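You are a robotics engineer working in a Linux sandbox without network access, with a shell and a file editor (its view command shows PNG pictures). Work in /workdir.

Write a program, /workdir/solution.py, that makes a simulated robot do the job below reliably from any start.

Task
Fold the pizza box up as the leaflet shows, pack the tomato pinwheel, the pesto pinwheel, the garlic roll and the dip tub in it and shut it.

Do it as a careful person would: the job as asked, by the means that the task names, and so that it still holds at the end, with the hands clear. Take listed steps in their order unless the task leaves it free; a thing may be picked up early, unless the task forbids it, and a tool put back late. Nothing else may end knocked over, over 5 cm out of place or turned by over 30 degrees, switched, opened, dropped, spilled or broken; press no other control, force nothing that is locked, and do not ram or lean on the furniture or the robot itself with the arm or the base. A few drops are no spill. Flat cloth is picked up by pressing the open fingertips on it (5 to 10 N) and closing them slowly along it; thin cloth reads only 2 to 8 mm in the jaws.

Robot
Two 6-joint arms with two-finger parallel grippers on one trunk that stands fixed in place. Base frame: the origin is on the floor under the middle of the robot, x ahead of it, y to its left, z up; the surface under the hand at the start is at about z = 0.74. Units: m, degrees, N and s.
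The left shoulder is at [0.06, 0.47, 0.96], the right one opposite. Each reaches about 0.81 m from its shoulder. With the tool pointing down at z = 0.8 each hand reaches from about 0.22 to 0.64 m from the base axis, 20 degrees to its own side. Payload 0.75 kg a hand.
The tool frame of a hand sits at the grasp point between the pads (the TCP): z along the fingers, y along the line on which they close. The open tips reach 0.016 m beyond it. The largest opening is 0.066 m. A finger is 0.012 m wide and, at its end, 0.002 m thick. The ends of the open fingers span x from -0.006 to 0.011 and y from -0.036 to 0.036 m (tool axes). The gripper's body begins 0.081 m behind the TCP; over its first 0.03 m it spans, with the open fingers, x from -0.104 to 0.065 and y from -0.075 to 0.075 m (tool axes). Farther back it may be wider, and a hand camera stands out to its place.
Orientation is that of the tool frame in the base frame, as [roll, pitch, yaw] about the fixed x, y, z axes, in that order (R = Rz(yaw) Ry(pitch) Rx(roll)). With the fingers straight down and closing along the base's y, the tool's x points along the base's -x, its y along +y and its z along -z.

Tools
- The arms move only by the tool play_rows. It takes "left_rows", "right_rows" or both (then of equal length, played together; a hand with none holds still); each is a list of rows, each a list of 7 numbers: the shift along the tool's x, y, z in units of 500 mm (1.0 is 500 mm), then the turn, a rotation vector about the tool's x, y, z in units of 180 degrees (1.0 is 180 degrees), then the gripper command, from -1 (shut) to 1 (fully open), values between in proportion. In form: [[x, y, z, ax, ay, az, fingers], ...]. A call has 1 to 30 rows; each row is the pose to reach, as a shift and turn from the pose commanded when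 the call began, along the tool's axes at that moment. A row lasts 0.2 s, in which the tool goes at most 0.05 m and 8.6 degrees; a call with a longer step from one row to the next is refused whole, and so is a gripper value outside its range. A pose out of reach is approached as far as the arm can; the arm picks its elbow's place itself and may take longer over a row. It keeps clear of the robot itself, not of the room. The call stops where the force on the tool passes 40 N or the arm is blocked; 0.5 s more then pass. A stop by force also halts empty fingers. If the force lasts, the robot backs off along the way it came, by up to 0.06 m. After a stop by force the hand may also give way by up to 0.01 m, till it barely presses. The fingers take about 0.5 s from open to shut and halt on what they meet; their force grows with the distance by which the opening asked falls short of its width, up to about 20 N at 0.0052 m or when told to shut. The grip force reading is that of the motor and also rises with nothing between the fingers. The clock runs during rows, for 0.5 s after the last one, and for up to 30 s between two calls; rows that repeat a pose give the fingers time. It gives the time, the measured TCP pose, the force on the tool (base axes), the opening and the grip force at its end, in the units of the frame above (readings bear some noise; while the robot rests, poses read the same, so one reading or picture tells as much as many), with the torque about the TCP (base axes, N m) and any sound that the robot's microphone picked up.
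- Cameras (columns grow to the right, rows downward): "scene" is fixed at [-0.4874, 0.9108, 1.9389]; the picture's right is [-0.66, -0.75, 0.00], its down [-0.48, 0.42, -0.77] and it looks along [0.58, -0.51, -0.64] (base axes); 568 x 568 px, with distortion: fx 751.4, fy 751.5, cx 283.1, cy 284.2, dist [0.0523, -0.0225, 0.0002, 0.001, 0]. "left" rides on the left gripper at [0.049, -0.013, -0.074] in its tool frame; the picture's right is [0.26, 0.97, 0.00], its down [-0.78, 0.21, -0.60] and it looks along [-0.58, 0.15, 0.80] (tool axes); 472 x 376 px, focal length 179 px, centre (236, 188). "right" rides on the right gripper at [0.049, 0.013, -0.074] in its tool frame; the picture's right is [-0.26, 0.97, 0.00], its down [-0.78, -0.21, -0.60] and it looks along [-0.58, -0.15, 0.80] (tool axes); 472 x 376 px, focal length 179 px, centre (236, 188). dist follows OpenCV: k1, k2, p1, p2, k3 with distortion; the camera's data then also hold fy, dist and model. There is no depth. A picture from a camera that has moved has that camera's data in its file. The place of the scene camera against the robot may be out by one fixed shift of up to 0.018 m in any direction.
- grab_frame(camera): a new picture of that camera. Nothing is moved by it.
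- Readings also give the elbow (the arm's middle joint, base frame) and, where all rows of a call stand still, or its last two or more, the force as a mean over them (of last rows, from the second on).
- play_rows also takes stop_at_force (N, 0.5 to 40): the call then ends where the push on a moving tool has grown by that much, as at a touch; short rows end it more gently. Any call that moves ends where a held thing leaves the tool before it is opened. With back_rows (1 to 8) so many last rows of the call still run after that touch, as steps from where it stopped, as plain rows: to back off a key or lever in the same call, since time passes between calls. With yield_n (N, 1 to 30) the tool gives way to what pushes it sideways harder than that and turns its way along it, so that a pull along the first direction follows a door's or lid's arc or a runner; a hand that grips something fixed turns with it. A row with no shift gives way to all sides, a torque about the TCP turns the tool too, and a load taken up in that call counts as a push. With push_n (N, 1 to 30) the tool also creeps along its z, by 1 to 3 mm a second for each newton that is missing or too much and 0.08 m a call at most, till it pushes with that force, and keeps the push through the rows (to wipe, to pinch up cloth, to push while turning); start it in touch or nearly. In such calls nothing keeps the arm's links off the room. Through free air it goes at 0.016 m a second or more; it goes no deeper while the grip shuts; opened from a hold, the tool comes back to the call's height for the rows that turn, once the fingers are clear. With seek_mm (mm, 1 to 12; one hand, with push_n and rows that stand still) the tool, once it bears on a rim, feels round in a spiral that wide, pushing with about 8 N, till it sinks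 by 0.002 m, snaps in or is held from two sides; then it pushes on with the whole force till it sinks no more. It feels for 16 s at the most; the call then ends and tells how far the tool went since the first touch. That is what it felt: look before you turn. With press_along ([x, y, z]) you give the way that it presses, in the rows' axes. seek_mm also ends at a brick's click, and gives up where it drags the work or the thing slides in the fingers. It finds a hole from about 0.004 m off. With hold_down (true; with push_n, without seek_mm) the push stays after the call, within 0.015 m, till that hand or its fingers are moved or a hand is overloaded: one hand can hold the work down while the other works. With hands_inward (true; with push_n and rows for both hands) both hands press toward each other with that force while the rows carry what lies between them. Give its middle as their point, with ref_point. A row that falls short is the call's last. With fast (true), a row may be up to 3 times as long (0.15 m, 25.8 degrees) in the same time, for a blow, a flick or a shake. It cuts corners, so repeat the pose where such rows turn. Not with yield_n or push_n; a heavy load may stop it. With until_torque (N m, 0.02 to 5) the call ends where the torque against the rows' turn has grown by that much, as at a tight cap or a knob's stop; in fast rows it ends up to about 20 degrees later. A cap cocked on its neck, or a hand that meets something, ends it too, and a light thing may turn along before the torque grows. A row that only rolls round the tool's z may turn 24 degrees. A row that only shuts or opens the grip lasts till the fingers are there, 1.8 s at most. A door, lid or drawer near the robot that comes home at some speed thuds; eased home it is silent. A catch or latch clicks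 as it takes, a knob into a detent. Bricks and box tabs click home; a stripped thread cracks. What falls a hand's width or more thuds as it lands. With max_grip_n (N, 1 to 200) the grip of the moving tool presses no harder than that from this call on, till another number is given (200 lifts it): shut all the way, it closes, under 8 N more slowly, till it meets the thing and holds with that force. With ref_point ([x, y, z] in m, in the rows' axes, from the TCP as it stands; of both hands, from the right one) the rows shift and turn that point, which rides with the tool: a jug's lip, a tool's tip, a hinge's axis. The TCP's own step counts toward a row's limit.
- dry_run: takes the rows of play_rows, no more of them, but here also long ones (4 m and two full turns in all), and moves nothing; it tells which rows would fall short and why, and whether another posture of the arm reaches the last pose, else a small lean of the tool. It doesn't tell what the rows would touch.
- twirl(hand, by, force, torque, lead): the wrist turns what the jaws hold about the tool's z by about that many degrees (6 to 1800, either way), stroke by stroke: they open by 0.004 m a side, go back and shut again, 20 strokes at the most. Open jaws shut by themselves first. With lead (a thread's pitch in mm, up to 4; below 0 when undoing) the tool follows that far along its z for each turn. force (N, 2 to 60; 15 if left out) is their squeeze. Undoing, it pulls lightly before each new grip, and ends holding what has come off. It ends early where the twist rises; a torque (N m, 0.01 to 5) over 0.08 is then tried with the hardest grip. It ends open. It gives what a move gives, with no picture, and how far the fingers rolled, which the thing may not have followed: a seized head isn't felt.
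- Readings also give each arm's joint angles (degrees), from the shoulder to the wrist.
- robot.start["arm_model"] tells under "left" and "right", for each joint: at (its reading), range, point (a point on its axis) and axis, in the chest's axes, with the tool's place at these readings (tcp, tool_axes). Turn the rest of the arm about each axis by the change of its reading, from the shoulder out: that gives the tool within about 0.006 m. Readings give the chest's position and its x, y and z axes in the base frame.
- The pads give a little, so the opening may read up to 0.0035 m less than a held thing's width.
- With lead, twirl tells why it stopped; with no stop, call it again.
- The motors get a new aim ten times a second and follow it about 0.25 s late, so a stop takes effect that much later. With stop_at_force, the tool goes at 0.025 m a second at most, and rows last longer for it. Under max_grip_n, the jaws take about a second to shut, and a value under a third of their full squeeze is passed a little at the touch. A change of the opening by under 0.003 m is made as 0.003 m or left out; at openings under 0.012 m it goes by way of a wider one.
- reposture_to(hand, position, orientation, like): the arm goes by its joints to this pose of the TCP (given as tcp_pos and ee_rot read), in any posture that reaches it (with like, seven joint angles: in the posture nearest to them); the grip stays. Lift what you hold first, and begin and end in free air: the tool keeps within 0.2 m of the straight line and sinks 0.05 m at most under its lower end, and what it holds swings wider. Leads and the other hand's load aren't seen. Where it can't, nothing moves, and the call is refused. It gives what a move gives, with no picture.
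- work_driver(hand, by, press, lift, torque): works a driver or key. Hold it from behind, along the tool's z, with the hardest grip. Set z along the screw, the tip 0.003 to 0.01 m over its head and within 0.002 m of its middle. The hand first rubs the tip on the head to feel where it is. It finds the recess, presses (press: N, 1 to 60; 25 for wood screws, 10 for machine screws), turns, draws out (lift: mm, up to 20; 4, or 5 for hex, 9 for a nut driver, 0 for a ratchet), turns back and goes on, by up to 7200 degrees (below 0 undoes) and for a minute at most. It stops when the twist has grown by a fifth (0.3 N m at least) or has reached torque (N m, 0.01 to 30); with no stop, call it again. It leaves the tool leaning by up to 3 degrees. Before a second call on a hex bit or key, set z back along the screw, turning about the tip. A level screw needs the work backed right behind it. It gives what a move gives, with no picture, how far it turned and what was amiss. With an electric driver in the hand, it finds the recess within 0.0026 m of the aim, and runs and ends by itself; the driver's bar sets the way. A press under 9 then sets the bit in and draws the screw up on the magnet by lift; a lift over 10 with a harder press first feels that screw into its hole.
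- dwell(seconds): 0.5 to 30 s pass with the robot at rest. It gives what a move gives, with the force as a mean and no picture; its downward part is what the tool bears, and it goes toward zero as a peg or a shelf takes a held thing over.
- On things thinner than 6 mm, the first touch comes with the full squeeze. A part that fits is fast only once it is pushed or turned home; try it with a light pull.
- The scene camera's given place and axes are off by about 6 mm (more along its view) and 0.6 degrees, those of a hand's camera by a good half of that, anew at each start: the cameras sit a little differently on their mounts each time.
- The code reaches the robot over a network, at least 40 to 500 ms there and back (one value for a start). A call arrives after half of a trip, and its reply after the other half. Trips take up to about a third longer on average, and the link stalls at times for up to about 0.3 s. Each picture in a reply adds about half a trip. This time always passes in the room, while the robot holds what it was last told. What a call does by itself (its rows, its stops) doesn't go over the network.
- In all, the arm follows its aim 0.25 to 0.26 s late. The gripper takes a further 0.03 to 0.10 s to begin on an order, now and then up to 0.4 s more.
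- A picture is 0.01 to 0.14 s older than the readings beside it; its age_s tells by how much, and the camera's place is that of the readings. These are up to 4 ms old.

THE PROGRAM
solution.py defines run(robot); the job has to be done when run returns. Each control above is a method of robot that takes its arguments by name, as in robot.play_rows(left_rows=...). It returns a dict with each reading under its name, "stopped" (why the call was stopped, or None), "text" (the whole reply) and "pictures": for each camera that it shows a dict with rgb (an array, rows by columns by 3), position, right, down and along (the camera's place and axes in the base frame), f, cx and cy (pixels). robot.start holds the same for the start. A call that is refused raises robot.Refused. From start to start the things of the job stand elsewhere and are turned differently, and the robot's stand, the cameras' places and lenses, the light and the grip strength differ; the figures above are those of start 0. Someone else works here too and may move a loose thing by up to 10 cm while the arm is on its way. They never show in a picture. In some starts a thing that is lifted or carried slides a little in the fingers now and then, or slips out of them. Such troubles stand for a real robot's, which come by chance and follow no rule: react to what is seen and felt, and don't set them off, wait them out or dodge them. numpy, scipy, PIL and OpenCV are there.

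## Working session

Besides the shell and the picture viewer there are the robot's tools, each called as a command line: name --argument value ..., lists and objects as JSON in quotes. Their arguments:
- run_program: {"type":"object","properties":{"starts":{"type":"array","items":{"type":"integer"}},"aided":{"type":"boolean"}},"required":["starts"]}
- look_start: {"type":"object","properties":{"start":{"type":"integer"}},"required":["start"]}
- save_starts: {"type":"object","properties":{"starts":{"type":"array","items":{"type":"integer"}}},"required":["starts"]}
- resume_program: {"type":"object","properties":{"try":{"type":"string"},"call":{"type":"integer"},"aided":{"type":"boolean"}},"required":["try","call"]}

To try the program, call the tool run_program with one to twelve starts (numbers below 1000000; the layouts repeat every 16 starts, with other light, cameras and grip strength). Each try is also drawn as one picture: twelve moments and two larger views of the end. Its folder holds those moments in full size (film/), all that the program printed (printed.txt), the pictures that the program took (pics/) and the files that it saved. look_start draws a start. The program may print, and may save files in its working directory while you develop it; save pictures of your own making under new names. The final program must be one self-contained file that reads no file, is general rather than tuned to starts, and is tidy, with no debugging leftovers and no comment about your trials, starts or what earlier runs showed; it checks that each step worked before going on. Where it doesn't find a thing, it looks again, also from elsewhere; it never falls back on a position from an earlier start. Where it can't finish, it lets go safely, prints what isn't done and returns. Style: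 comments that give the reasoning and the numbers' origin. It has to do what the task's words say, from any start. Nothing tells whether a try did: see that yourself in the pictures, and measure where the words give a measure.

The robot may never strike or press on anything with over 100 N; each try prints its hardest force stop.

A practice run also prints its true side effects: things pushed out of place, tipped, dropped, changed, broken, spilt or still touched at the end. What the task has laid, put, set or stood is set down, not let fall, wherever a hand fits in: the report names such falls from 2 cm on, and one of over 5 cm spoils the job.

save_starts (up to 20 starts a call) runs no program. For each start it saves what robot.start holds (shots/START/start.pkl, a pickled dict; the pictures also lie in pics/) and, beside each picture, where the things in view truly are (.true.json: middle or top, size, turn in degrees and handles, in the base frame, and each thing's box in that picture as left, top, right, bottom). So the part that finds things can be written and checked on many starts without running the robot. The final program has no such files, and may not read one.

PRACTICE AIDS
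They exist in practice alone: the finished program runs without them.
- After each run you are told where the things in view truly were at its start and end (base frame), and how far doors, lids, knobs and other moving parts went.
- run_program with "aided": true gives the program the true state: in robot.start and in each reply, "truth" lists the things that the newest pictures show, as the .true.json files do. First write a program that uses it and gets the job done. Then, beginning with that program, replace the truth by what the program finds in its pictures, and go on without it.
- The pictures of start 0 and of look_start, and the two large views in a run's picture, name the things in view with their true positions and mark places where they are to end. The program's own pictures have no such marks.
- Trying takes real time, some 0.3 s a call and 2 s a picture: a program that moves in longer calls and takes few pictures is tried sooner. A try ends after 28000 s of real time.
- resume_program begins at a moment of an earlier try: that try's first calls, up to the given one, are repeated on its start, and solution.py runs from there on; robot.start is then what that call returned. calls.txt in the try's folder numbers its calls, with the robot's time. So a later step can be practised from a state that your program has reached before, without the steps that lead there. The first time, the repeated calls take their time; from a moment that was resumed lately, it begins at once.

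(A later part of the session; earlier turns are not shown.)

```bash
cd /workdir && ls && ls src && wc -l src/* && cat build.py
```

```text
build.py
ed.py
ex.sh
final_068.py
final_083.py
fm.pkl
ha.sh
hack_abort.py
hack_bias.py
hack_drop.py
hack_move.py
hack_noise.py
hack_re.py
hb.sh
hd.sh
lf.sh
lg.sh
lib.py
lint.py
mont.py
off.py
old_exp
pf.py
pics
pv.py
runs
shots
sm.sh
solution.py
src
src_048
src_067
src_068
src_083
src_old
start0
t1.py
t10.py
t11.py
t12.py
t13.py
t14.py
t15.py
t16.py
t2.py
t20.py
t21.py
t22.py
t23.py
t24.pkl
t24.py
t25.pkl
t25.py
t26.py
t3.py
t4.py
t5.py
t6.py
t7.py
t8.py
t9.py
v
a_math.py
b_box.py
c_est.py
c_food.py
d_move.py
dev.py
e_job.py
f_job.py
  157 src/a_math.py
  114 src/b_box.py
  313 src/c_est.py
   56 src/c_food.py
  281 src/d_move.py
   85 src/dev.py
  255 src/e_job.py
  633 src/f_job.py
 1894 total
#!/usr/bin/env python3
"""build.py final | build.py [stop=TITLE] [RUN CHECKPOINT]"""
import sys,glob,pickle,base64,zlib
s='\n\n'.join(open(f).read().strip('\n')+'\n' for f in sorted(glob.glob('src/[a-y]_*.py')))
args=[a for a in sys.argv[1:] if not a.startswith('stop=')]; stop=next((a[5:] for a in sys.argv if a.startswith('stop=')),None)
if args!=['final']:
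    res=None
    if args:
        run=glob.glob(f'runs/{args[0]}*')[0]; ck=pickle.load(open(run+'/ck.pkl','rb'))
        name=next(k for k in ck if args[1] in k); n,st=ck[name]
        res=(n,base64.b64encode(zlib.compress(st)).decode(),name); print('resume',run,n,name)
    s+=f'RESUME={res!r}\nSTOP={stop!r}\n'+open('src/dev.py').read()
compile(s,'solution.py','exec'); open('solution.py','w').write(s)
```

```bash
cd /workdir && cat src/a_math.py src/b_box.py
```

```text
"""Fold a flat pizza box as its leaflet shows, pack the four foods in it and shut it.

The arms are soft and their readings are some degrees off, so nothing is done by the readings alone.
A hinged model of the card is fitted to the pictures of all three cameras. That one fit gives the box's
place and creases and also the errors of arms and cameras, and every move is planned in the box's frame.

Creases spring back, so each panel is bent well past its place. One hand works while the other pins or
holds the card. Each step is checked by the jaws' opening, by sound or by a picture; one that has failed
is begun again from a new look.
"""
import re
from contextlib import suppress
from copy import deepcopy
from functools import partial
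from itertools import product

import cv2
import numpy as np
from numpy.lib.stride_tricks import sliding_window_view
from scipy.ndimage import map_coordinates
from scipy.signal import fftconvolve
from scipy.spatial.transform import Rotation

# Lengths are millimetres and angles degrees throughout; only the calls to the robot use metres.
HANDS = ("left", "right")
X, Y, UP = np.eye(3)
NONE = np.zeros(3)
# The table's top and near edge in the base frame, and the top of the 12 mm serving board.
TABLE, TABLE_EDGE, BOARD = 740.0, 270.0, 752.0


def turn(vec):
    return cv2.Rodrigues(np.radians(np.asarray(vec, float)))[0]


def turn_vec(R):
    return Rotation.from_matrix(R).as_rotvec(degrees=True)


def Rx(a):
    return turn([a, 0, 0])


def Ry(a):
    return turn([0, a, 0])


def Rz(a):
    return turn([0, 0, a])


def vec(*a):
    return np.array(a, float)


def norm(v):
    return float(np.linalg.norm(v))


def unit(v):
    return np.asarray(v, float) / norm(v)


def cos(a):
    return np.cos(np.radians(a))


def sin(a):
    return np.sin(np.radians(a))


def atan2(y, x):
    return np.degrees(np.arctan2(y, x))


def wrap(a):
    return (a + 180) % 360 - 180


class Trouble(Exception):
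    """A step did not come out as it should."""


# ---------------------------------------------------------------- the arm

# Link lengths from robot.start["arm_model"], with all joints turned back to zero.
UPPER = vec(59.55, 0, 300)
FORE = 300.0
WRIST_TO_TCP = 199.7
DOWN = np.diag([-1.0, 1.0, -1.0])
SHOULDER = {"left": vec(60, 470, 960), "right": vec(60, -470, 960)}


def forward(hand, q):
    """TCP, tool axes and the six joints' axes and points."""
    s = SHOULDER[hand]
    R0 = Rz(q[0])
    elbow = s + R0 @ Ry(q[1]) @ UPPER
    R2 = R0 @ Ry(q[1] + q[2])
    wrist = elbow + R2[:, 2] * FORE
    R3 = R2 @ Rz(q[3])
    R = R3 @ Ry(q[4]) @ Rz(q[5])
    axes = np.array([UP, R0[:, 1], R0[:, 1], R2[:, 2], R3[:, 1], R[:, 2]])
    return wrist + R[:, 2] * WRIST_TO_TCP, R, axes, np.array([s, s, elbow, wrist, wrist, wrist])


def inverse(hand, p, R):
    """The joints for a tool pose (elbow up, wrist bent down), or None out of reach."""
    w = p - R[:, 2] * WRIST_TO_TCP - SHOULDER[hand]
    a, skew = norm(UPPER), atan2(UPPER[0], UPPER[2])
    c = (w @ w - a * a - FORE * FORE) / (2 * a * FORE)
    if c > 0.9995:
        return None
    bend = np.degrees(np.arccos(c))
    q0 = atan2(w[1], w[0])
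    q1 = atan2(np.hypot(w[0], w[1]), w[2]) - atan2(FORE * sin(bend), a + FORE * c) - skew
    M = (Rz(q0) @ Ry(q1 + bend + skew)).T @ R
    q4 = np.degrees(np.arccos(np.clip(M[2, 2], -1, 1)))
    return vec(q0, q1, bend + skew, atan2(M[1, 2], M[0, 2]), q4, atan2(M[2, 1], -M[2, 0]))


def weight_torque(hand, q):
    """Rough torque of the arm's own weight on each joint (N m): three lumps, upper arm to hand."""
    _, R, axes, at = forward(hand, q)
    torque = np.zeros(6)
    for last, kg, c in ((1, 0.8, 0.3 * at[1] + 0.7 * at[2]), (2, 0.75, 0.4 * at[2] + 0.6 * at[3]),
                        (5, 0.9, at[3] + 90 * R[:, 2] - 12 * R[:, 0])):
        arm = (c - at[:last + 1]) / 1000
        torque[:last + 1] += 9.81 * kg * (axes[:last + 1, 1] * arm[:, 0] - axes[:last + 1, 0] * arm[:, 1])
    return torque


def tool(azimuth, lean, roll=0.0):
    """Fingers leaning from straight down toward an azimuth; at roll 0 the camera is underneath."""
    return Rz(azimuth) @ Ry(-lean) @ DOWN @ Rz(roll)


def balls(hand, q, gap):
    """The arm from the elbow on as spheres (x, y, z, radius), sized by the gripper's stated spans and by pictures.

    The first ten are the fingers, then come the rail, the camera, the motor, the wrist and the forearm."""
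    p, R, _, at = forward(hand, q)
    lens = 13 if hand == "right" else -13
    local = [(x, s * (gap / 2 + y), z, r) for x, y, z, r in
             ((2.5, 2, 12, 5), (2, 5, 0, 9), (1, 9, -15, 13), (0, 12, -32, 18), (0, 15, -55, 24)) for s in (1, -1)]
    local += [(0, y, -91, 25) for y in (-56, -28, 0, 28, 56)]
    local += [(50, lens, -82, 13), (-50, 0, -125, 16), (-88, 0, -116, 30), (-6, 0, -128, 32), (0, 0, -165, 28)]
    local = np.array(local, float)
    fore = [np.r_[at[3] + (at[2] - at[3]) * k / FORE, r]
            for k, r in ((0, 32), (50, 42), (95, 42), (150, 30), (210, 30), (255, 32), (300, 42))]
    return np.r_[np.c_[local[:, :3] @ R.T + p, local[:, 3]], fore]


def apart(a, b):
    return float((np.linalg.norm(a[:, None, :3] - b[:, :3], axis=2) - a[:, None, 3] - b[:, 3]).min())


# ---------------------------------------------------------------- the box

# Box frame: origin on the table under the middle of the base, +y toward the front wall, -y toward
# the lid, +x toward the side that is far from the robot. Outlines are those of the flat blank,
# as measured in pictures of it.
CARD = 3.0


def mirror(outline):
    return [(-x, y) for x, y in outline[::-1]]


def both(half):
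    return half + mirror(half)


def blank():
    """name: (parent, a point of its crease, the crease's axis for folding inward, outline)."""
    panels = {
        "base": (None, (0, 0), (0, 0), both([(81.5, -86.5), (81.5, 86.5)])),
        "front": ("base", (0, 86.5), (1, 0), both([(81.6, 86.5), (81.6, 136.5)])),
        "top": ("front", (0, 136.5), (1, 0), both([(78, 136.5), (78, 143.6)])),
        "inner": ("top", (0, 143.6), (1, 0),
                  both([(78, 143.6), (75.5, 192), (62, 192), (60, 195), (29, 195), (27, 192)])),
        "back": ("base", (0, -86.5), (-1, 0), both([(81.4, -136.6), (81.4, -86.5)])),
        "lid": ("back", (0, -136.6), (-1, 0), both([(77.2, -299), (77.3, -136.6)])),
        "flap": ("lid", (0, -299), (-1, 0), both([(60, -340.3), (71, -299)])),
    }
    for s, side in ((1, "far"), (-1, "near")):
        f = (lambda outline: outline) if s > 0 else mirror
        panels[side] = ("base", (81.5 * s, 0), (0, -s),
                        f([(81.5, -83.3), (131.5, -83.3), (131.5, 83.3), (81.5, 83.3)]))
        panels[side + " front ear"] = (side, (0, 83.3), (1, 0), f(
            [(84.9, 83.3), (129.7, 83.3), (129.7, 123.8), (119, 142.4), (84.9, 142.4)]))
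        panels[side + " back ear"] = (side, (0, -83.3), (-1, 0), f(
            [(84.9, -139.4), (119.2, -139.4), (129.7, -120), (129.7, -83.3), (84.9, -83.3)]))
        panels[side + " wing"] = ("lid", (77.3 * s, 0), (0, -s), f(
            [(77.3, -291), (117.9, -275.5), (118, -188), (109.8, -169.3), (101.4, -156.6),
             (93.5, -148.6), (86, -143.3), (77.3, -141.8)]))
    return {k: (v[0], vec(*v[1], CARD / 2), vec(*v[2], 0), np.array(v[3], float)) for k, v in panels.items()}


PANELS = blank()
NAMES = list(PANELS)
PANEL_BLOCK = {k: (np.r_[v[3].min(0), 0], np.r_[v[3].max(0), CARD]) for k, v in PANELS.items()}
# The outlines in short steps, so that they can be drawn even where a corner lies behind a camera.
RIMS = {k: np.array([(*p, CARD / 2) for a, b in zip(v[3], np.roll(v[3], -1, 0))
                     for p in np.linspace(a, b, 8, endpoint=False)]) for k, v in PANELS.items()}
SLOT = [(26.8, 77), (26.8, 81.5), (63.2, 81.5), (63.2, 77)]


def inside(outline, p):
    a, b = outline[:, None], np.roll(outline, -1, 0)[:, None]
    across = (a[..., 1] > p[:, 1]) != (b[..., 1] > p[:, 1])
    x = a[..., 0] + (b[..., 0] - a[..., 0]) * (p[:, 1] - a[..., 1]) / (b[..., 1] - a[..., 1] + 1e-9)
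    return (across & (p[:, 0] < x)).sum(0) % 2 == 1


def face_samples():
    """Points spread evenly over each panel, from a 10 mm lattice that is askew to its edges."""
    P = np.array([(x, y, CARD / 2) for x, y in product(range(-380, 380, 10), repeat=2)]) @ Rz(31.7).T
    return {name: P[inside(panel[3], P)] for name, panel in PANELS.items()}


def edge_samples():
    """Points every 4 mm along the panels' rims: panel, place, outward normal, the panel beyond a crease."""
    rims = [(n, PANELS[n][3]) for n in NAMES] + [("base", np.array(s)) for s in (SLOT, mirror(SLOT))]
    panel, place, normal, beyond = [], [], [], []
    for name, outline in rims:
        for a, b in zip(outline, np.roll(outline, -1, 0)):
            length = norm(b - a)
            if length < 4:
                continue
            count, t = max(1, int(length / 4)), (b - a) / length
            p = a + np.outer(1.5 + (np.arange(count) + 0.5) / count * (length - 3), t)
            n = vec(t[1], -t[0])
            other = np.full(count, -1)
            for k, m in enumerate(NAMES):
                if m != name:
                    other[inside(PANELS[m][3], p + n)] = k
            panel += [NAMES.index(name)] * count
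            place += list(p)
            normal += [n] * count
            beyond += list(other)
    return np.array(panel), np.array(place), np.array(normal), np.array(beyond)


FACES = face_samples()
EDGE_PANEL, EDGE_PLACE, EDGE_NORMAL, EDGE_BEYOND = edge_samples()


def ancestry():
    moves = np.zeros((len(NAMES), len(NAMES)), bool)
    for i, name in enumerate(NAMES):
        while name != "base":
            moves[i, NAMES.index(name)] = True
            name = PANELS[name][0]
    return moves


MOVED_BY = ancestry()


def fold(angles, R=np.eye(3), t=np.zeros(3)):
    """For each panel the map (R, t) from the flat blank to its folded place."""
    out = {"base": (R, t)}
    for name, (parent, pivot, axis, _) in PANELS.items():
        if parent:
            Rp, tp = out[parent]
            Q = turn(axis * angles.get(name, 0.0))
            out[name] = (Rp @ Q, tp + Rp @ (pivot - Q @ pivot))
    return out
```

```bash
cd /workdir && cat src/c_est.py src/c_food.py
```

```text
# ---------------------------------------------------------------- seeing

# A hull round one finger of the shut hand, a little wider than its outline in the pictures: tool axes, from the tip.
FINGER = np.array([(7, -1, 1), (7, 4, 1), (-6, -1, 1), (19, -1, -50), (21, 30, -45), (25, 35, -85), (-25, -1, -85)])


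class Camera:
    """A picture with the place it was taken from."""

    def __init__(self, name, pic, q=None):
        self.name, self.q = name, q
        self.given = (np.array(pic["position"]) * 1000, np.array([pic["right"], pic["down"], pic["along"]]).T)
        self.p, self.R = self.given
        self.f = vec(pic["f"], pic.get("fy", pic["f"]))
        self.centre = vec(pic["cx"], pic["cy"]) - 0.5
        self.dist = np.array(pic["dist"]) if "dist" in pic else None
        im = cv2.GaussianBlur(np.asarray(pic["rgb"], np.float32), (0, 0), 0.7)
        self.light, self.brown = im.mean(2), im[..., 0] - im[..., 2]
        # Log ratios of the colours don't change in a shadow. The grey table gives the colour cast.
        red, green, blue = np.log(im + 4).transpose(2, 0, 1)
        grey = (abs(red - blue) < 0.2) & (self.light > 60)
        self.warm, self.red = (c - (np.median(c[grey]) if grey.any() else 0) for c in (red - blue, red - green))
        # 1 for card (warm 0.53, red 0.2), -1 for grey, 0 for wood (red 0.37) and for the black robot.
        self.card = np.where(self.warm > 0.27, (self.red < 0.3) & (self.light > 25), -1.0 * (self.light > 62))
        self.card = self.card.astype(np.float32)

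    def hide(self, mask):
        """Leave out the robot: its shiny parts would pass for table, and its dark ones, lit by the card, for card."""
        self.card[(mask > 0) & ((self.card < 0) | (self.light < 62))] = 0

    def hide_arm(self, spheres):
        depth = (spheres[:, :3] - self.p) @ self.R[:, 2]
        mask = np.zeros(self.card.shape, np.uint8)
        for u, r, d in zip(self.project(spheres[:, :3]), spheres[:, 3], depth):
            if d > 1.5 * r:
                cv2.circle(mask, np.clip(u, -9999, 9999).astype(int).tolist(), int(1.25 * r * self.f[0] / d), 1, -1)
        self.hide(mask)

    def hide_fingers(self, tips, R, gap):
        """For the hand that carries the camera."""
        mask = np.zeros(self.card.shape, np.uint8)
        for side in (1, -1):
            corners = self.project((FINGER + Y * gap / 2) * vec(1, side, 1) @ R.T + tips)
            cv2.fillConvexPoly(mask, cv2.convexHull(corners.astype(np.int32)), 1)
        self.hide(mask)

    def project(self, P):
        Q = (P - self.p) @ self.R
        x = Q[..., :2] / np.maximum(Q[..., 2:], 1.0)
        if self.dist is not None:
            k1, k2, p1, p2, k3 = self.dist
            r2, a, b = np.minimum((x * x).sum(-1, keepdims=True), 1), x[..., :1], x[..., 1:]
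            x = x * (1 + r2 * (k1 + r2 * (k2 + r2 * k3))) + np.concatenate(
                [2 * p1 * a * b + p2 * (r2 + 2 * a * a), p1 * (r2 + 2 * b * b) + 2 * p2 * a * b], -1)
        return x * self.f + self.centre

    def sample(self, image, u, outside=np.nan):
        return map_coordinates(image, [u[..., 1], u[..., 0]], order=1, cval=outside)


# Layout of the estimate: for each arm 6 joint offsets, 2 flexes under weight and the camera's seat
# (shift, turn); the scene camera's seat; the box's x, y, table height and yaw; one angle a crease.
ARM_AT = {"left": 0, "right": 14}
SCENE_AT, BOX_AT, CREASE_AT = 28, 34, 38
STATE = CREASE_AT + len(NAMES)
# From this angle on a crease can stand against the table like a cut edge.
SHARP_CREASE = 50
# Three straight edges of each open fingertip, in tool axes: a point, the next one, and one inside the finger.
FINGER_EDGES = np.array([[(a + d * k) * side, (a + d * (k + 0.02)) * side, vec(2.5, 36, 4) * side]
                         for a, d in ((vec(-2.5, 33, 16), vec(9.8, 0, 0)), (vec(7.3, 35.1, 16), vec(4.2, 8.4, -20)),
                                      (vec(-2.5, 33, 16), vec(-6, 1.6, -20)))
                         for k in (0.15, 0.3, 0.5, 0.7, 0.85) for side in (vec(1, 1, 1), vec(1, -1, 1))])


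class Estimate:
    """All that is only known from pictures, as one Gaussian, updated picture by picture."""

    def __init__(self):
        self.forget()

    def forget(self):
        """The spreads cover the stated errors: 2 to 6 degrees at the tool, up to 18 mm for the scene camera."""
        arm = [0.8, 0.5, 0.5, 2.2, 1.3, 3.0, 0.05, 0.1, 3, 3, 3, 0.4, 0.4, 0.4]
        spread = vec(*arm, *arm, 12, 12, 12, 0.7, 0.7, 0.7, 20, 20, 0.5, 4, *[0.02] * len(NAMES))
        self.x, self.C = np.zeros(STATE), np.diag(spread ** 2)
        # The search for the blank starts from the middle of the table between the arms.
        self.x[BOX_AT:BOX_AT + 3] = 470, 0, TABLE

    def joint_error(self, hand, q, x=None):
        x = (self.x if x is None else x)[ARM_AT[hand]:]
        return x[:6] + vec(0, x[6], x[7], 0, 0, 0) * weight_torque(hand, q)

    def box(self, x=None):
        x = self.x if x is None else x
        return Rz(x[BOX_AT + 3]), x[BOX_AT:BOX_AT + 3].copy()

    def angles(self, x=None):
        return dict(zip(NAMES, (self.x if x is None else x)[CREASE_AT:STATE]))

    def panels(self, x=None):
        return fold(self.angles(x), *self.box(x))

    def reset(self, i, value, spread):
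        self.x[i] = value
        self.C[i, :] = self.C[:, i] = 0
        self.C[i, i] = spread ** 2

    def expect(self, name, angle, spread):
        self.reset(CREASE_AT + NAMES.index(name), angle, spread)

    def shaken(self, shift, yaw):
        for i, s in ((0, shift), (1, shift), (3, yaw)):
            self.C[BOX_AT + i, BOX_AT + i] += s * s

    def moved(self, x, y, yaw, spread):
        self.x[BOX_AT:BOX_AT + 2], self.x[BOX_AT + 3] = (x, y), yaw
        self.shaken(spread, spread / 2 + 1)

    def seat(self, cam, x):
        """Put the camera where x says (x[STATE:] is this picture's own small error).

        Returns the screws (index, turn axis, point, shift) by which the entries of x move it."""
        p, R = cam.given
        eye, none = np.eye(3), np.zeros(3)
        if cam.name == "scene":
            i, pivot, frame, screws = SCENE_AT, p, eye, []
        else:
            a = ARM_AT[cam.name]
            p0, R0 = forward(cam.name, cam.q)[:2]
            pivot, frame, axes, at = forward(cam.name, cam.q + self.joint_error(cam.name, cam.q, x))
            p, R, i = pivot + frame @ R0.T @ (p - p0), frame @ R0.T @ R, a + 8
            load = weight_torque(cam.name, cam.q)
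            screws = [(a + j, axes[j], at[j], none) for j in range(6)]
            screws += [(a + 5 + j, axes[j] * load[j], at[j], none) for j in (1, 2)]
        for first, axes in ((i, frame), (STATE, eye)):
            p, R = p + axes @ x[first:first + 3], turn(axes @ x[first + 3:first + 6]) @ R
            screws += [(first + j, none, p, axes[:, j]) for j in range(3)]
            screws += [(first + 3 + j, axes[:, j], p, none) for j in range(3)]
        cam.p, cam.R = p, R
        return screws

    def place(self, cam):
        self.seat(cam, np.r_[self.x, np.zeros(6)])
        return cam

    def rims(self, cam, x):
        """The rim samples on the faces that look toward the camera: places and outward normals."""
        panels = self.panels(x)
        P, N = np.zeros((len(EDGE_PANEL), 3)), np.zeros((len(EDGE_PANEL), 3))
        facing = np.zeros(len(EDGE_PANEL))
        for k, name in enumerate(NAMES):
            R, t = panels[name]
            m = EDGE_PANEL == k
            mid = EDGE_PLACE[m] @ R[:, :2].T + R[:, 2] * CARD / 2 + t
            facing[m] = (cam.p - mid) @ R[:, 2] / np.linalg.norm(cam.p - mid, axis=1)
            P[m] = mid + np.outer(np.sign(facing[m]), R[:, 2] * CARD / 2)
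            N[m] = EDGE_NORMAL[m] @ R[:, :2].T
        return panels, P, N, facing

    @staticmethod
    def crossings(cam, panels, P):
        """For the sight line to each point: is card in front of it, is card behind it?"""
        ray = P - cam.p
        depth = np.linalg.norm(ray, axis=1)
        before, behind = np.zeros(len(P), bool), np.zeros(len(P), bool)
        for name, (R, t) in panels.items():
            o, d = (cam.p - t) @ R, ray @ R
            s = (CARD / 2 - o[2]) / np.where(abs(d[:, 2]) < 1e-6, 1e-6, d[:, 2])
            hit = (s > 0) & inside(PANELS[name][3], o[:2] + s[:, None] * d[:, :2])
            before |= hit & (s * depth < depth - 2)
            behind |= hit & (s * depth >= depth - 2)
        return before, behind

    def fit_fingers(self, cam):
        """The open fingertips in a hand's own picture tell how its camera is shifted on its mount."""
        p, R = forward(cam.name, cam.q)[:2]
        cam.p, cam.R = cam.given
        shift, light = np.zeros(3), np.log(cam.light + 10)
        for step, count in ((1, 11), (0.25, 4)):
            shifts = shift + step * np.array(list(product(range(-count, count + 1), repeat=3)))
            u, ahead, within = np.moveaxis(cam.project((FINGER_EDGES - shifts[:, None, None]) @ R.T + p), 2, 0)
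            n = (ahead - u)[..., ::-1] * [1, -1]
            n *= np.sign(((u - within) * n).sum(-1, keepdims=True)) / np.linalg.norm(n, axis=-1, keepdims=True)
            contrast = (cam.sample(light, u + n, 0) - cam.sample(light, u - n, 0)).mean(1)
            shift = shifts[contrast.argmax()]
        if contrast.max() > 0.3:
            for k in range(3):
                self.reset(ARM_AT[cam.name] + 8 + k, shift[k], 0.6)

    def search(self, cams, span, turns, gain=0.06):
        """Try the box at every 4 mm within `span` and at these yaws; move it if it covers card far better there.

        Returns whether it moved, and the share of its area that is now seen on card, summed over the cameras."""
        panels, cell, storey = fold(self.angles()), 4.0, 12.0
        P = np.concatenate([FACES[name] @ R.T + t for name, (R, t) in panels.items()])
        level = np.round((P[:, 2] - 2) / storey).clip(0).astype(int)
        m, n = int(span / cell), int(np.hypot(*P[:, :2].T).max() / cell) + 2
        ticks, (_, c) = np.arange(-m - n, m + n + 1) * cell, self.box()
        maps = np.zeros((level.max() + 1, len(ticks), len(ticks)), np.float32)
        for k, cam in product(set(level), cams):
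            grid = np.stack(np.meshgrid(ticks, ticks, 2 + k * storey, indexing="ij"), -1)[:, :, 0] + c
            maps[k] += cam.sample(cam.card, cam.project(grid), 0) * ((grid - cam.p) @ cam.R[:, 2] > 25)
        windows = sliding_window_view(maps, (2 * m + 1, 2 * m + 1), (1, 2))
        yaws = self.x[BOX_AT + 3] + np.r_[0, turns]
        scores = np.array([windows[(level, *(np.round((P @ Rz(yaw).T)[:, :2] / cell).astype(int) + n).T)].mean(0)
                           for yaw in yaws])
        k, i, j = np.unravel_index(scores.argmax(), scores.shape)
        moved = scores.max() > scores[0, m - 1:m + 2, m - 1:m + 2].max() + gain
        if moved:
            self.reset(BOX_AT, c[0] + (i - m) * cell, 8)
            self.reset(BOX_AT + 1, c[1] + (j - m) * cell, 8)
            self.reset(BOX_AT + 3, wrap(yaws[k]), 3)
        return moved, scores.max()

    def apparent(self, cam):
        """Where this camera alone would put the box."""
        alone = deepcopy(self)
        alone.search([cam], 120, (), gain=0)
        return alone.box()[1]

    def aim_scene(self, cam, apparent):
        """Turn the scene camera so that what it saw at `apparent` lies where the hands found the box."""
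        by = np.degrees(np.cross(unit(apparent - cam.p), unit(self.box()[1] - cam.p)))
        for k in range(3):
            self.reset(SCENE_AT + 3 + k, by[k], 0.4)

    def choose(self, cams, options):
        """Of some sets of crease angles, the one whose outline covers most card and least table.

        A rim as wide as the estimate's error, 2.5 mm, doesn't count against any. The first set is
        the expected one, and stands unless another is better by 500 square mm."""
        scores = np.zeros(len(options))
        scores[0] = 500
        for k, option in enumerate(options):
            panels = fold({**self.angles(), **option}, *self.box())
            outlines = [RIMS[name] @ R.T + t for name, (R, t) in panels.items()]
            for cam in cams:
                covered = np.zeros(cam.card.shape, np.uint8)
                for P in outlines:
                    cv2.fillPoly(covered, [np.clip(cam.project(P) * 4, -40000, 40000).astype(np.int32)], 1, shift=2)
                at = next(iter(option))
                R, t = self.panels()[at]
                pixel = norm(R @ RIMS[at].mean(0) + t - cam.p) / cam.f[0]
                rim = np.ones((2 * round(2.5 / pixel) + 1,) * 2)
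                scores[k] += pixel ** 2 * (np.sum(cam.card[cv2.dilate(covered, rim) > 0] > 0)
                                           - np.sum(cam.card[cv2.erode(covered, rim) > 0] < 0))
        return options[scores.argmax()]

    def update(self, cam, rounds=7):
        """Pull the estimate onto the card's edges in a picture. Returns (matched, expected) samples."""
        own = [0.2] * 3 + [0.01] * 3 if cam.name == "scene" else [0.7] * 3 + [0.15] * 3
        prior = np.r_[self.x, np.zeros(6)]
        C = np.zeros((STATE + 6, STATE + 6))
        C[:STATE, :STATE], C[STATE:, STATE:] = self.C, np.diag(vec(*own) ** 2)
        info, x, wide = np.linalg.inv(C), prior.copy(), C
        level = np.percentile(cam.brown, 92)
        # A crease shows as an edge once it is well folded. It belongs to the later of its two panels.
        cut = (EDGE_BEYOND < 0) | (self.x[CREASE_AT + np.maximum(EDGE_PANEL, EDGE_BEYOND)] > SHARP_CREASE)
        robot = cv2.dilate((cv2.blur(cam.light, (7, 7)) < 48).astype(np.float32), np.ones((5, 5)))
        for k in range(rounds):
            screws = self.seat(cam, x)
            panels, P, N, facing = self.rims(cam, x)
            u = cam.project(P)
            ok = cut & ((P - cam.p) @ cam.R[:, 2] > 25) & (abs(facing) > 0.12)
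            ok &= cam.sample(robot, u, 1) == 0
            i = np.flatnonzero(ok)
            before, behind = self.crossings(cam, panels, P[i] + N[i] * 1.5)
            i = i[~before & ~behind]
            P, N, u = P[i], N[i], u[i]
            if len(i) < 8:
                return 0, len(i)
            D = np.stack([cam.project(P + e * 0.1) - u for e in np.eye(3)], -1) * 10
            tangent = np.cross(np.array([panels[n][0][:, 2] for n in NAMES])[EDGE_PANEL[i]], N)
            n = np.einsum("nij,nj->ni", D, tangent)[:, ::-1] * [1, -1]
            n /= np.linalg.norm(n, axis=1)[:, None] + 1e-9
            n *= np.sign(np.einsum("ni,nij,nj->n", n, D, N))[:, None]
            g = np.einsum("ni,nij->nj", n, D)
            J = np.zeros((len(i), STATE + 6))
            swing = lambda axis, at: (g * np.cross(np.radians(axis), P - at)).sum(1)
            for j, axis, at, shift in screws:
                J[:, j] = -swing(axis, at) - g @ shift
            J[:, BOX_AT:BOX_AT + 3] = g
            J[:, BOX_AT + 3] = swing(UP, x[BOX_AT:BOX_AT + 3])
            for j, name in enumerate(NAMES):
                R, t = panels[name]
                J[:, CREASE_AT + j] = swing(R @ PANELS[name][2], R @ PANELS[name][1] + t) * MOVED_BY[EDGE_PANEL[i], j]
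            # Search as far as the doubt that is left; it is narrowed from round to round.
            reach = np.clip(2.5 * np.sqrt(((J @ wide) * J).sum(1)), 2.5, 30)
            s = np.arange(-np.ceil(reach.max()) - 1.5, np.ceil(reach.max()) + 1.6, 0.5)
            line = u[:, None] + s[:, None] * n[:, None]
            profile = cam.sample(cam.brown, line)
            fall, s = np.nan_to_num(profile[:, :-4] - profile[:, 4:]), s[2:-2]
            fall[cam.sample(robot, line[:, 2:-2], 1) > 0] = 0
            best = np.argmax(fall * np.exp(-0.4 * (s / reach[:, None]) ** 2) * (abs(s) <= reach[:, None]), 1)
            best, row = np.clip(best, 1, len(s) - 2), np.arange(len(i))
            a, b, c = fall[row, best - 1], fall[row, best], fall[row, best + 1]
            miss = s[best] + 0.5 * np.clip((a - c) / (2 * np.minimum(a - 2 * b + c, -1e-6)), -1, 1)
            found = (b > 0.2 * level) & (a > 0) & (c > 0)
            step, scale = np.zeros(STATE + 6), np.maximum(0.6, reach / 5)
            for _ in range(5):
                # Neighbouring samples share their errors, so four of them count as one.
                w = found / (1 + ((miss - J @ step) / scale) ** 2) ** 1.5 / scale ** 2 / 4
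                H = info + J.T @ (J * w[:, None])
                step = np.linalg.solve(H, J.T @ (w * miss) + info @ (prior - x))
            x = x + step
            post = np.linalg.inv(H)
            wide = post + C * 0.3 ** (k + 1)
        good = found & (abs(miss - J @ step) < 1.2)
        self.seat(cam, x)
        self.x, self.C = x[:STATE], (post + post.T)[:STATE, :STATE] / 2
        return int(good.sum()), len(i)


# ---------------------------------------------------------------- the food

# name: (height of the rings that show it, width in the jaws, its place in the box, the hand's azimuth there).
# The places are 62 mm apart, which leaves room for the wings beside them. The jaws open along a diagonal,
# where there is most room; at the back it is the one that passes between the ears.
FOOD = {"tomato pinwheel": (23, 52, (31, -32), -45), "pesto pinwheel": (23, 52, (-31, -32), 45),
        "garlic roll": (15, 42, (31, 30), -45), "dip tub": (29, 46, (-31, 30), -45)}
FOOD_RADIUS = 27.0


def spot_food(cam, name, around, span, taken=()):
    """The likeliest place of a food within `span` of a point on the surface that it stands on, or None.

    The picture is laid onto the level of the food's rings, a point a mm. A filter for circular symmetry
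    answers to spiral, lid and outline alike, and not to the board's grain; colour tells which food it is."""
    ticks = np.arange(-span - 32, span + 33.0)
    grid = np.stack(np.meshgrid(ticks, ticks, FOOD[name][0], indexing="ij"), -1)[:, :, 0] + around
    u = cam.project(grid)
    light, red, warm = (cam.sample(c, u, 0) for c in (cam.light, cam.red, cam.warm))
    seen = ((warm > 0.3) | (light > 62)) & ((grid - cam.p) @ cam.R[:, 2] > 25)
    x, y = np.mgrid[-32:33, -32:33]

    def mean(image, inner, outer, kernel=1):
        ring = (np.hypot(x, y) >= inner) & (np.hypot(x, y) <= outer)
        return fftconvolve(image, ring * kernel / ring.sum(), "valid").real

    def rings(image, faint, inner, outer):
        gx, gy = np.gradient(image)
        direction = (gx + 1j * gy) ** 2 / (gx * gx + gy * gy + faint ** 2)
        return mean(direction, inner, outer, np.exp(-2j * np.arctan2(y, x)))

    def between(value, low, high):
        return np.clip(np.minimum(value - low, high - value) / 0.06 + 0.5, 0, 1)

    share, shade = mean(seen * 1.0, 0, 18), np.log(light + 10)
    redness, warmth = (mean(c * seen, 0, 18) / np.maximum(share, 0.3) for c in (red, warm))
    spiral = rings(shade, 0.02, 5, 20)
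    outline = (rings(shade, 0.02, 24, 27.5) + rings(red, 0.015, 24, 27.5)) / 2
    # Mean redness: roll 0.26, pesto 0.3, tomato 0.45, the tub's label 0.9 (less in a glare) in a white rim.
    # Dough is warm in colour all over.
    if name == "dip tub":
        score = (outline + rings(red, 0.015, 17, 22)) / 2 * between(mean(warm, 22, 24), -1, 0.45) * (redness > 0.1)
    elif name == "garlic roll":
        score = (1.4 * outline - abs(spiral - 0.05)) * between(redness, 0.15, 0.38) * between(warmth, 0.58, 1.1)
    else:
        low, high = (0.37, 0.64) if name == "tomato pinwheel" else (0.15, 0.38)
        score = spiral * between(redness, low, high) * between(mean(1.0 * (warm > 0.35), 0, 23), 0.85, 2)
    places = grid[32:-32, 32:-32] - UP * FOOD[name][0]
    for p in taken:
        score[np.linalg.norm((places - p)[..., :2], axis=2) < FOOD_RADIUS] = 0
    score *= share > 0.7
    best = np.unravel_index(score.argmax(), score.shape)
    # A food in plain view scores 0.5 to 0.9, its look-alikes up to 0.36.
    return places[best] if score[best] > 0.38 else None
```

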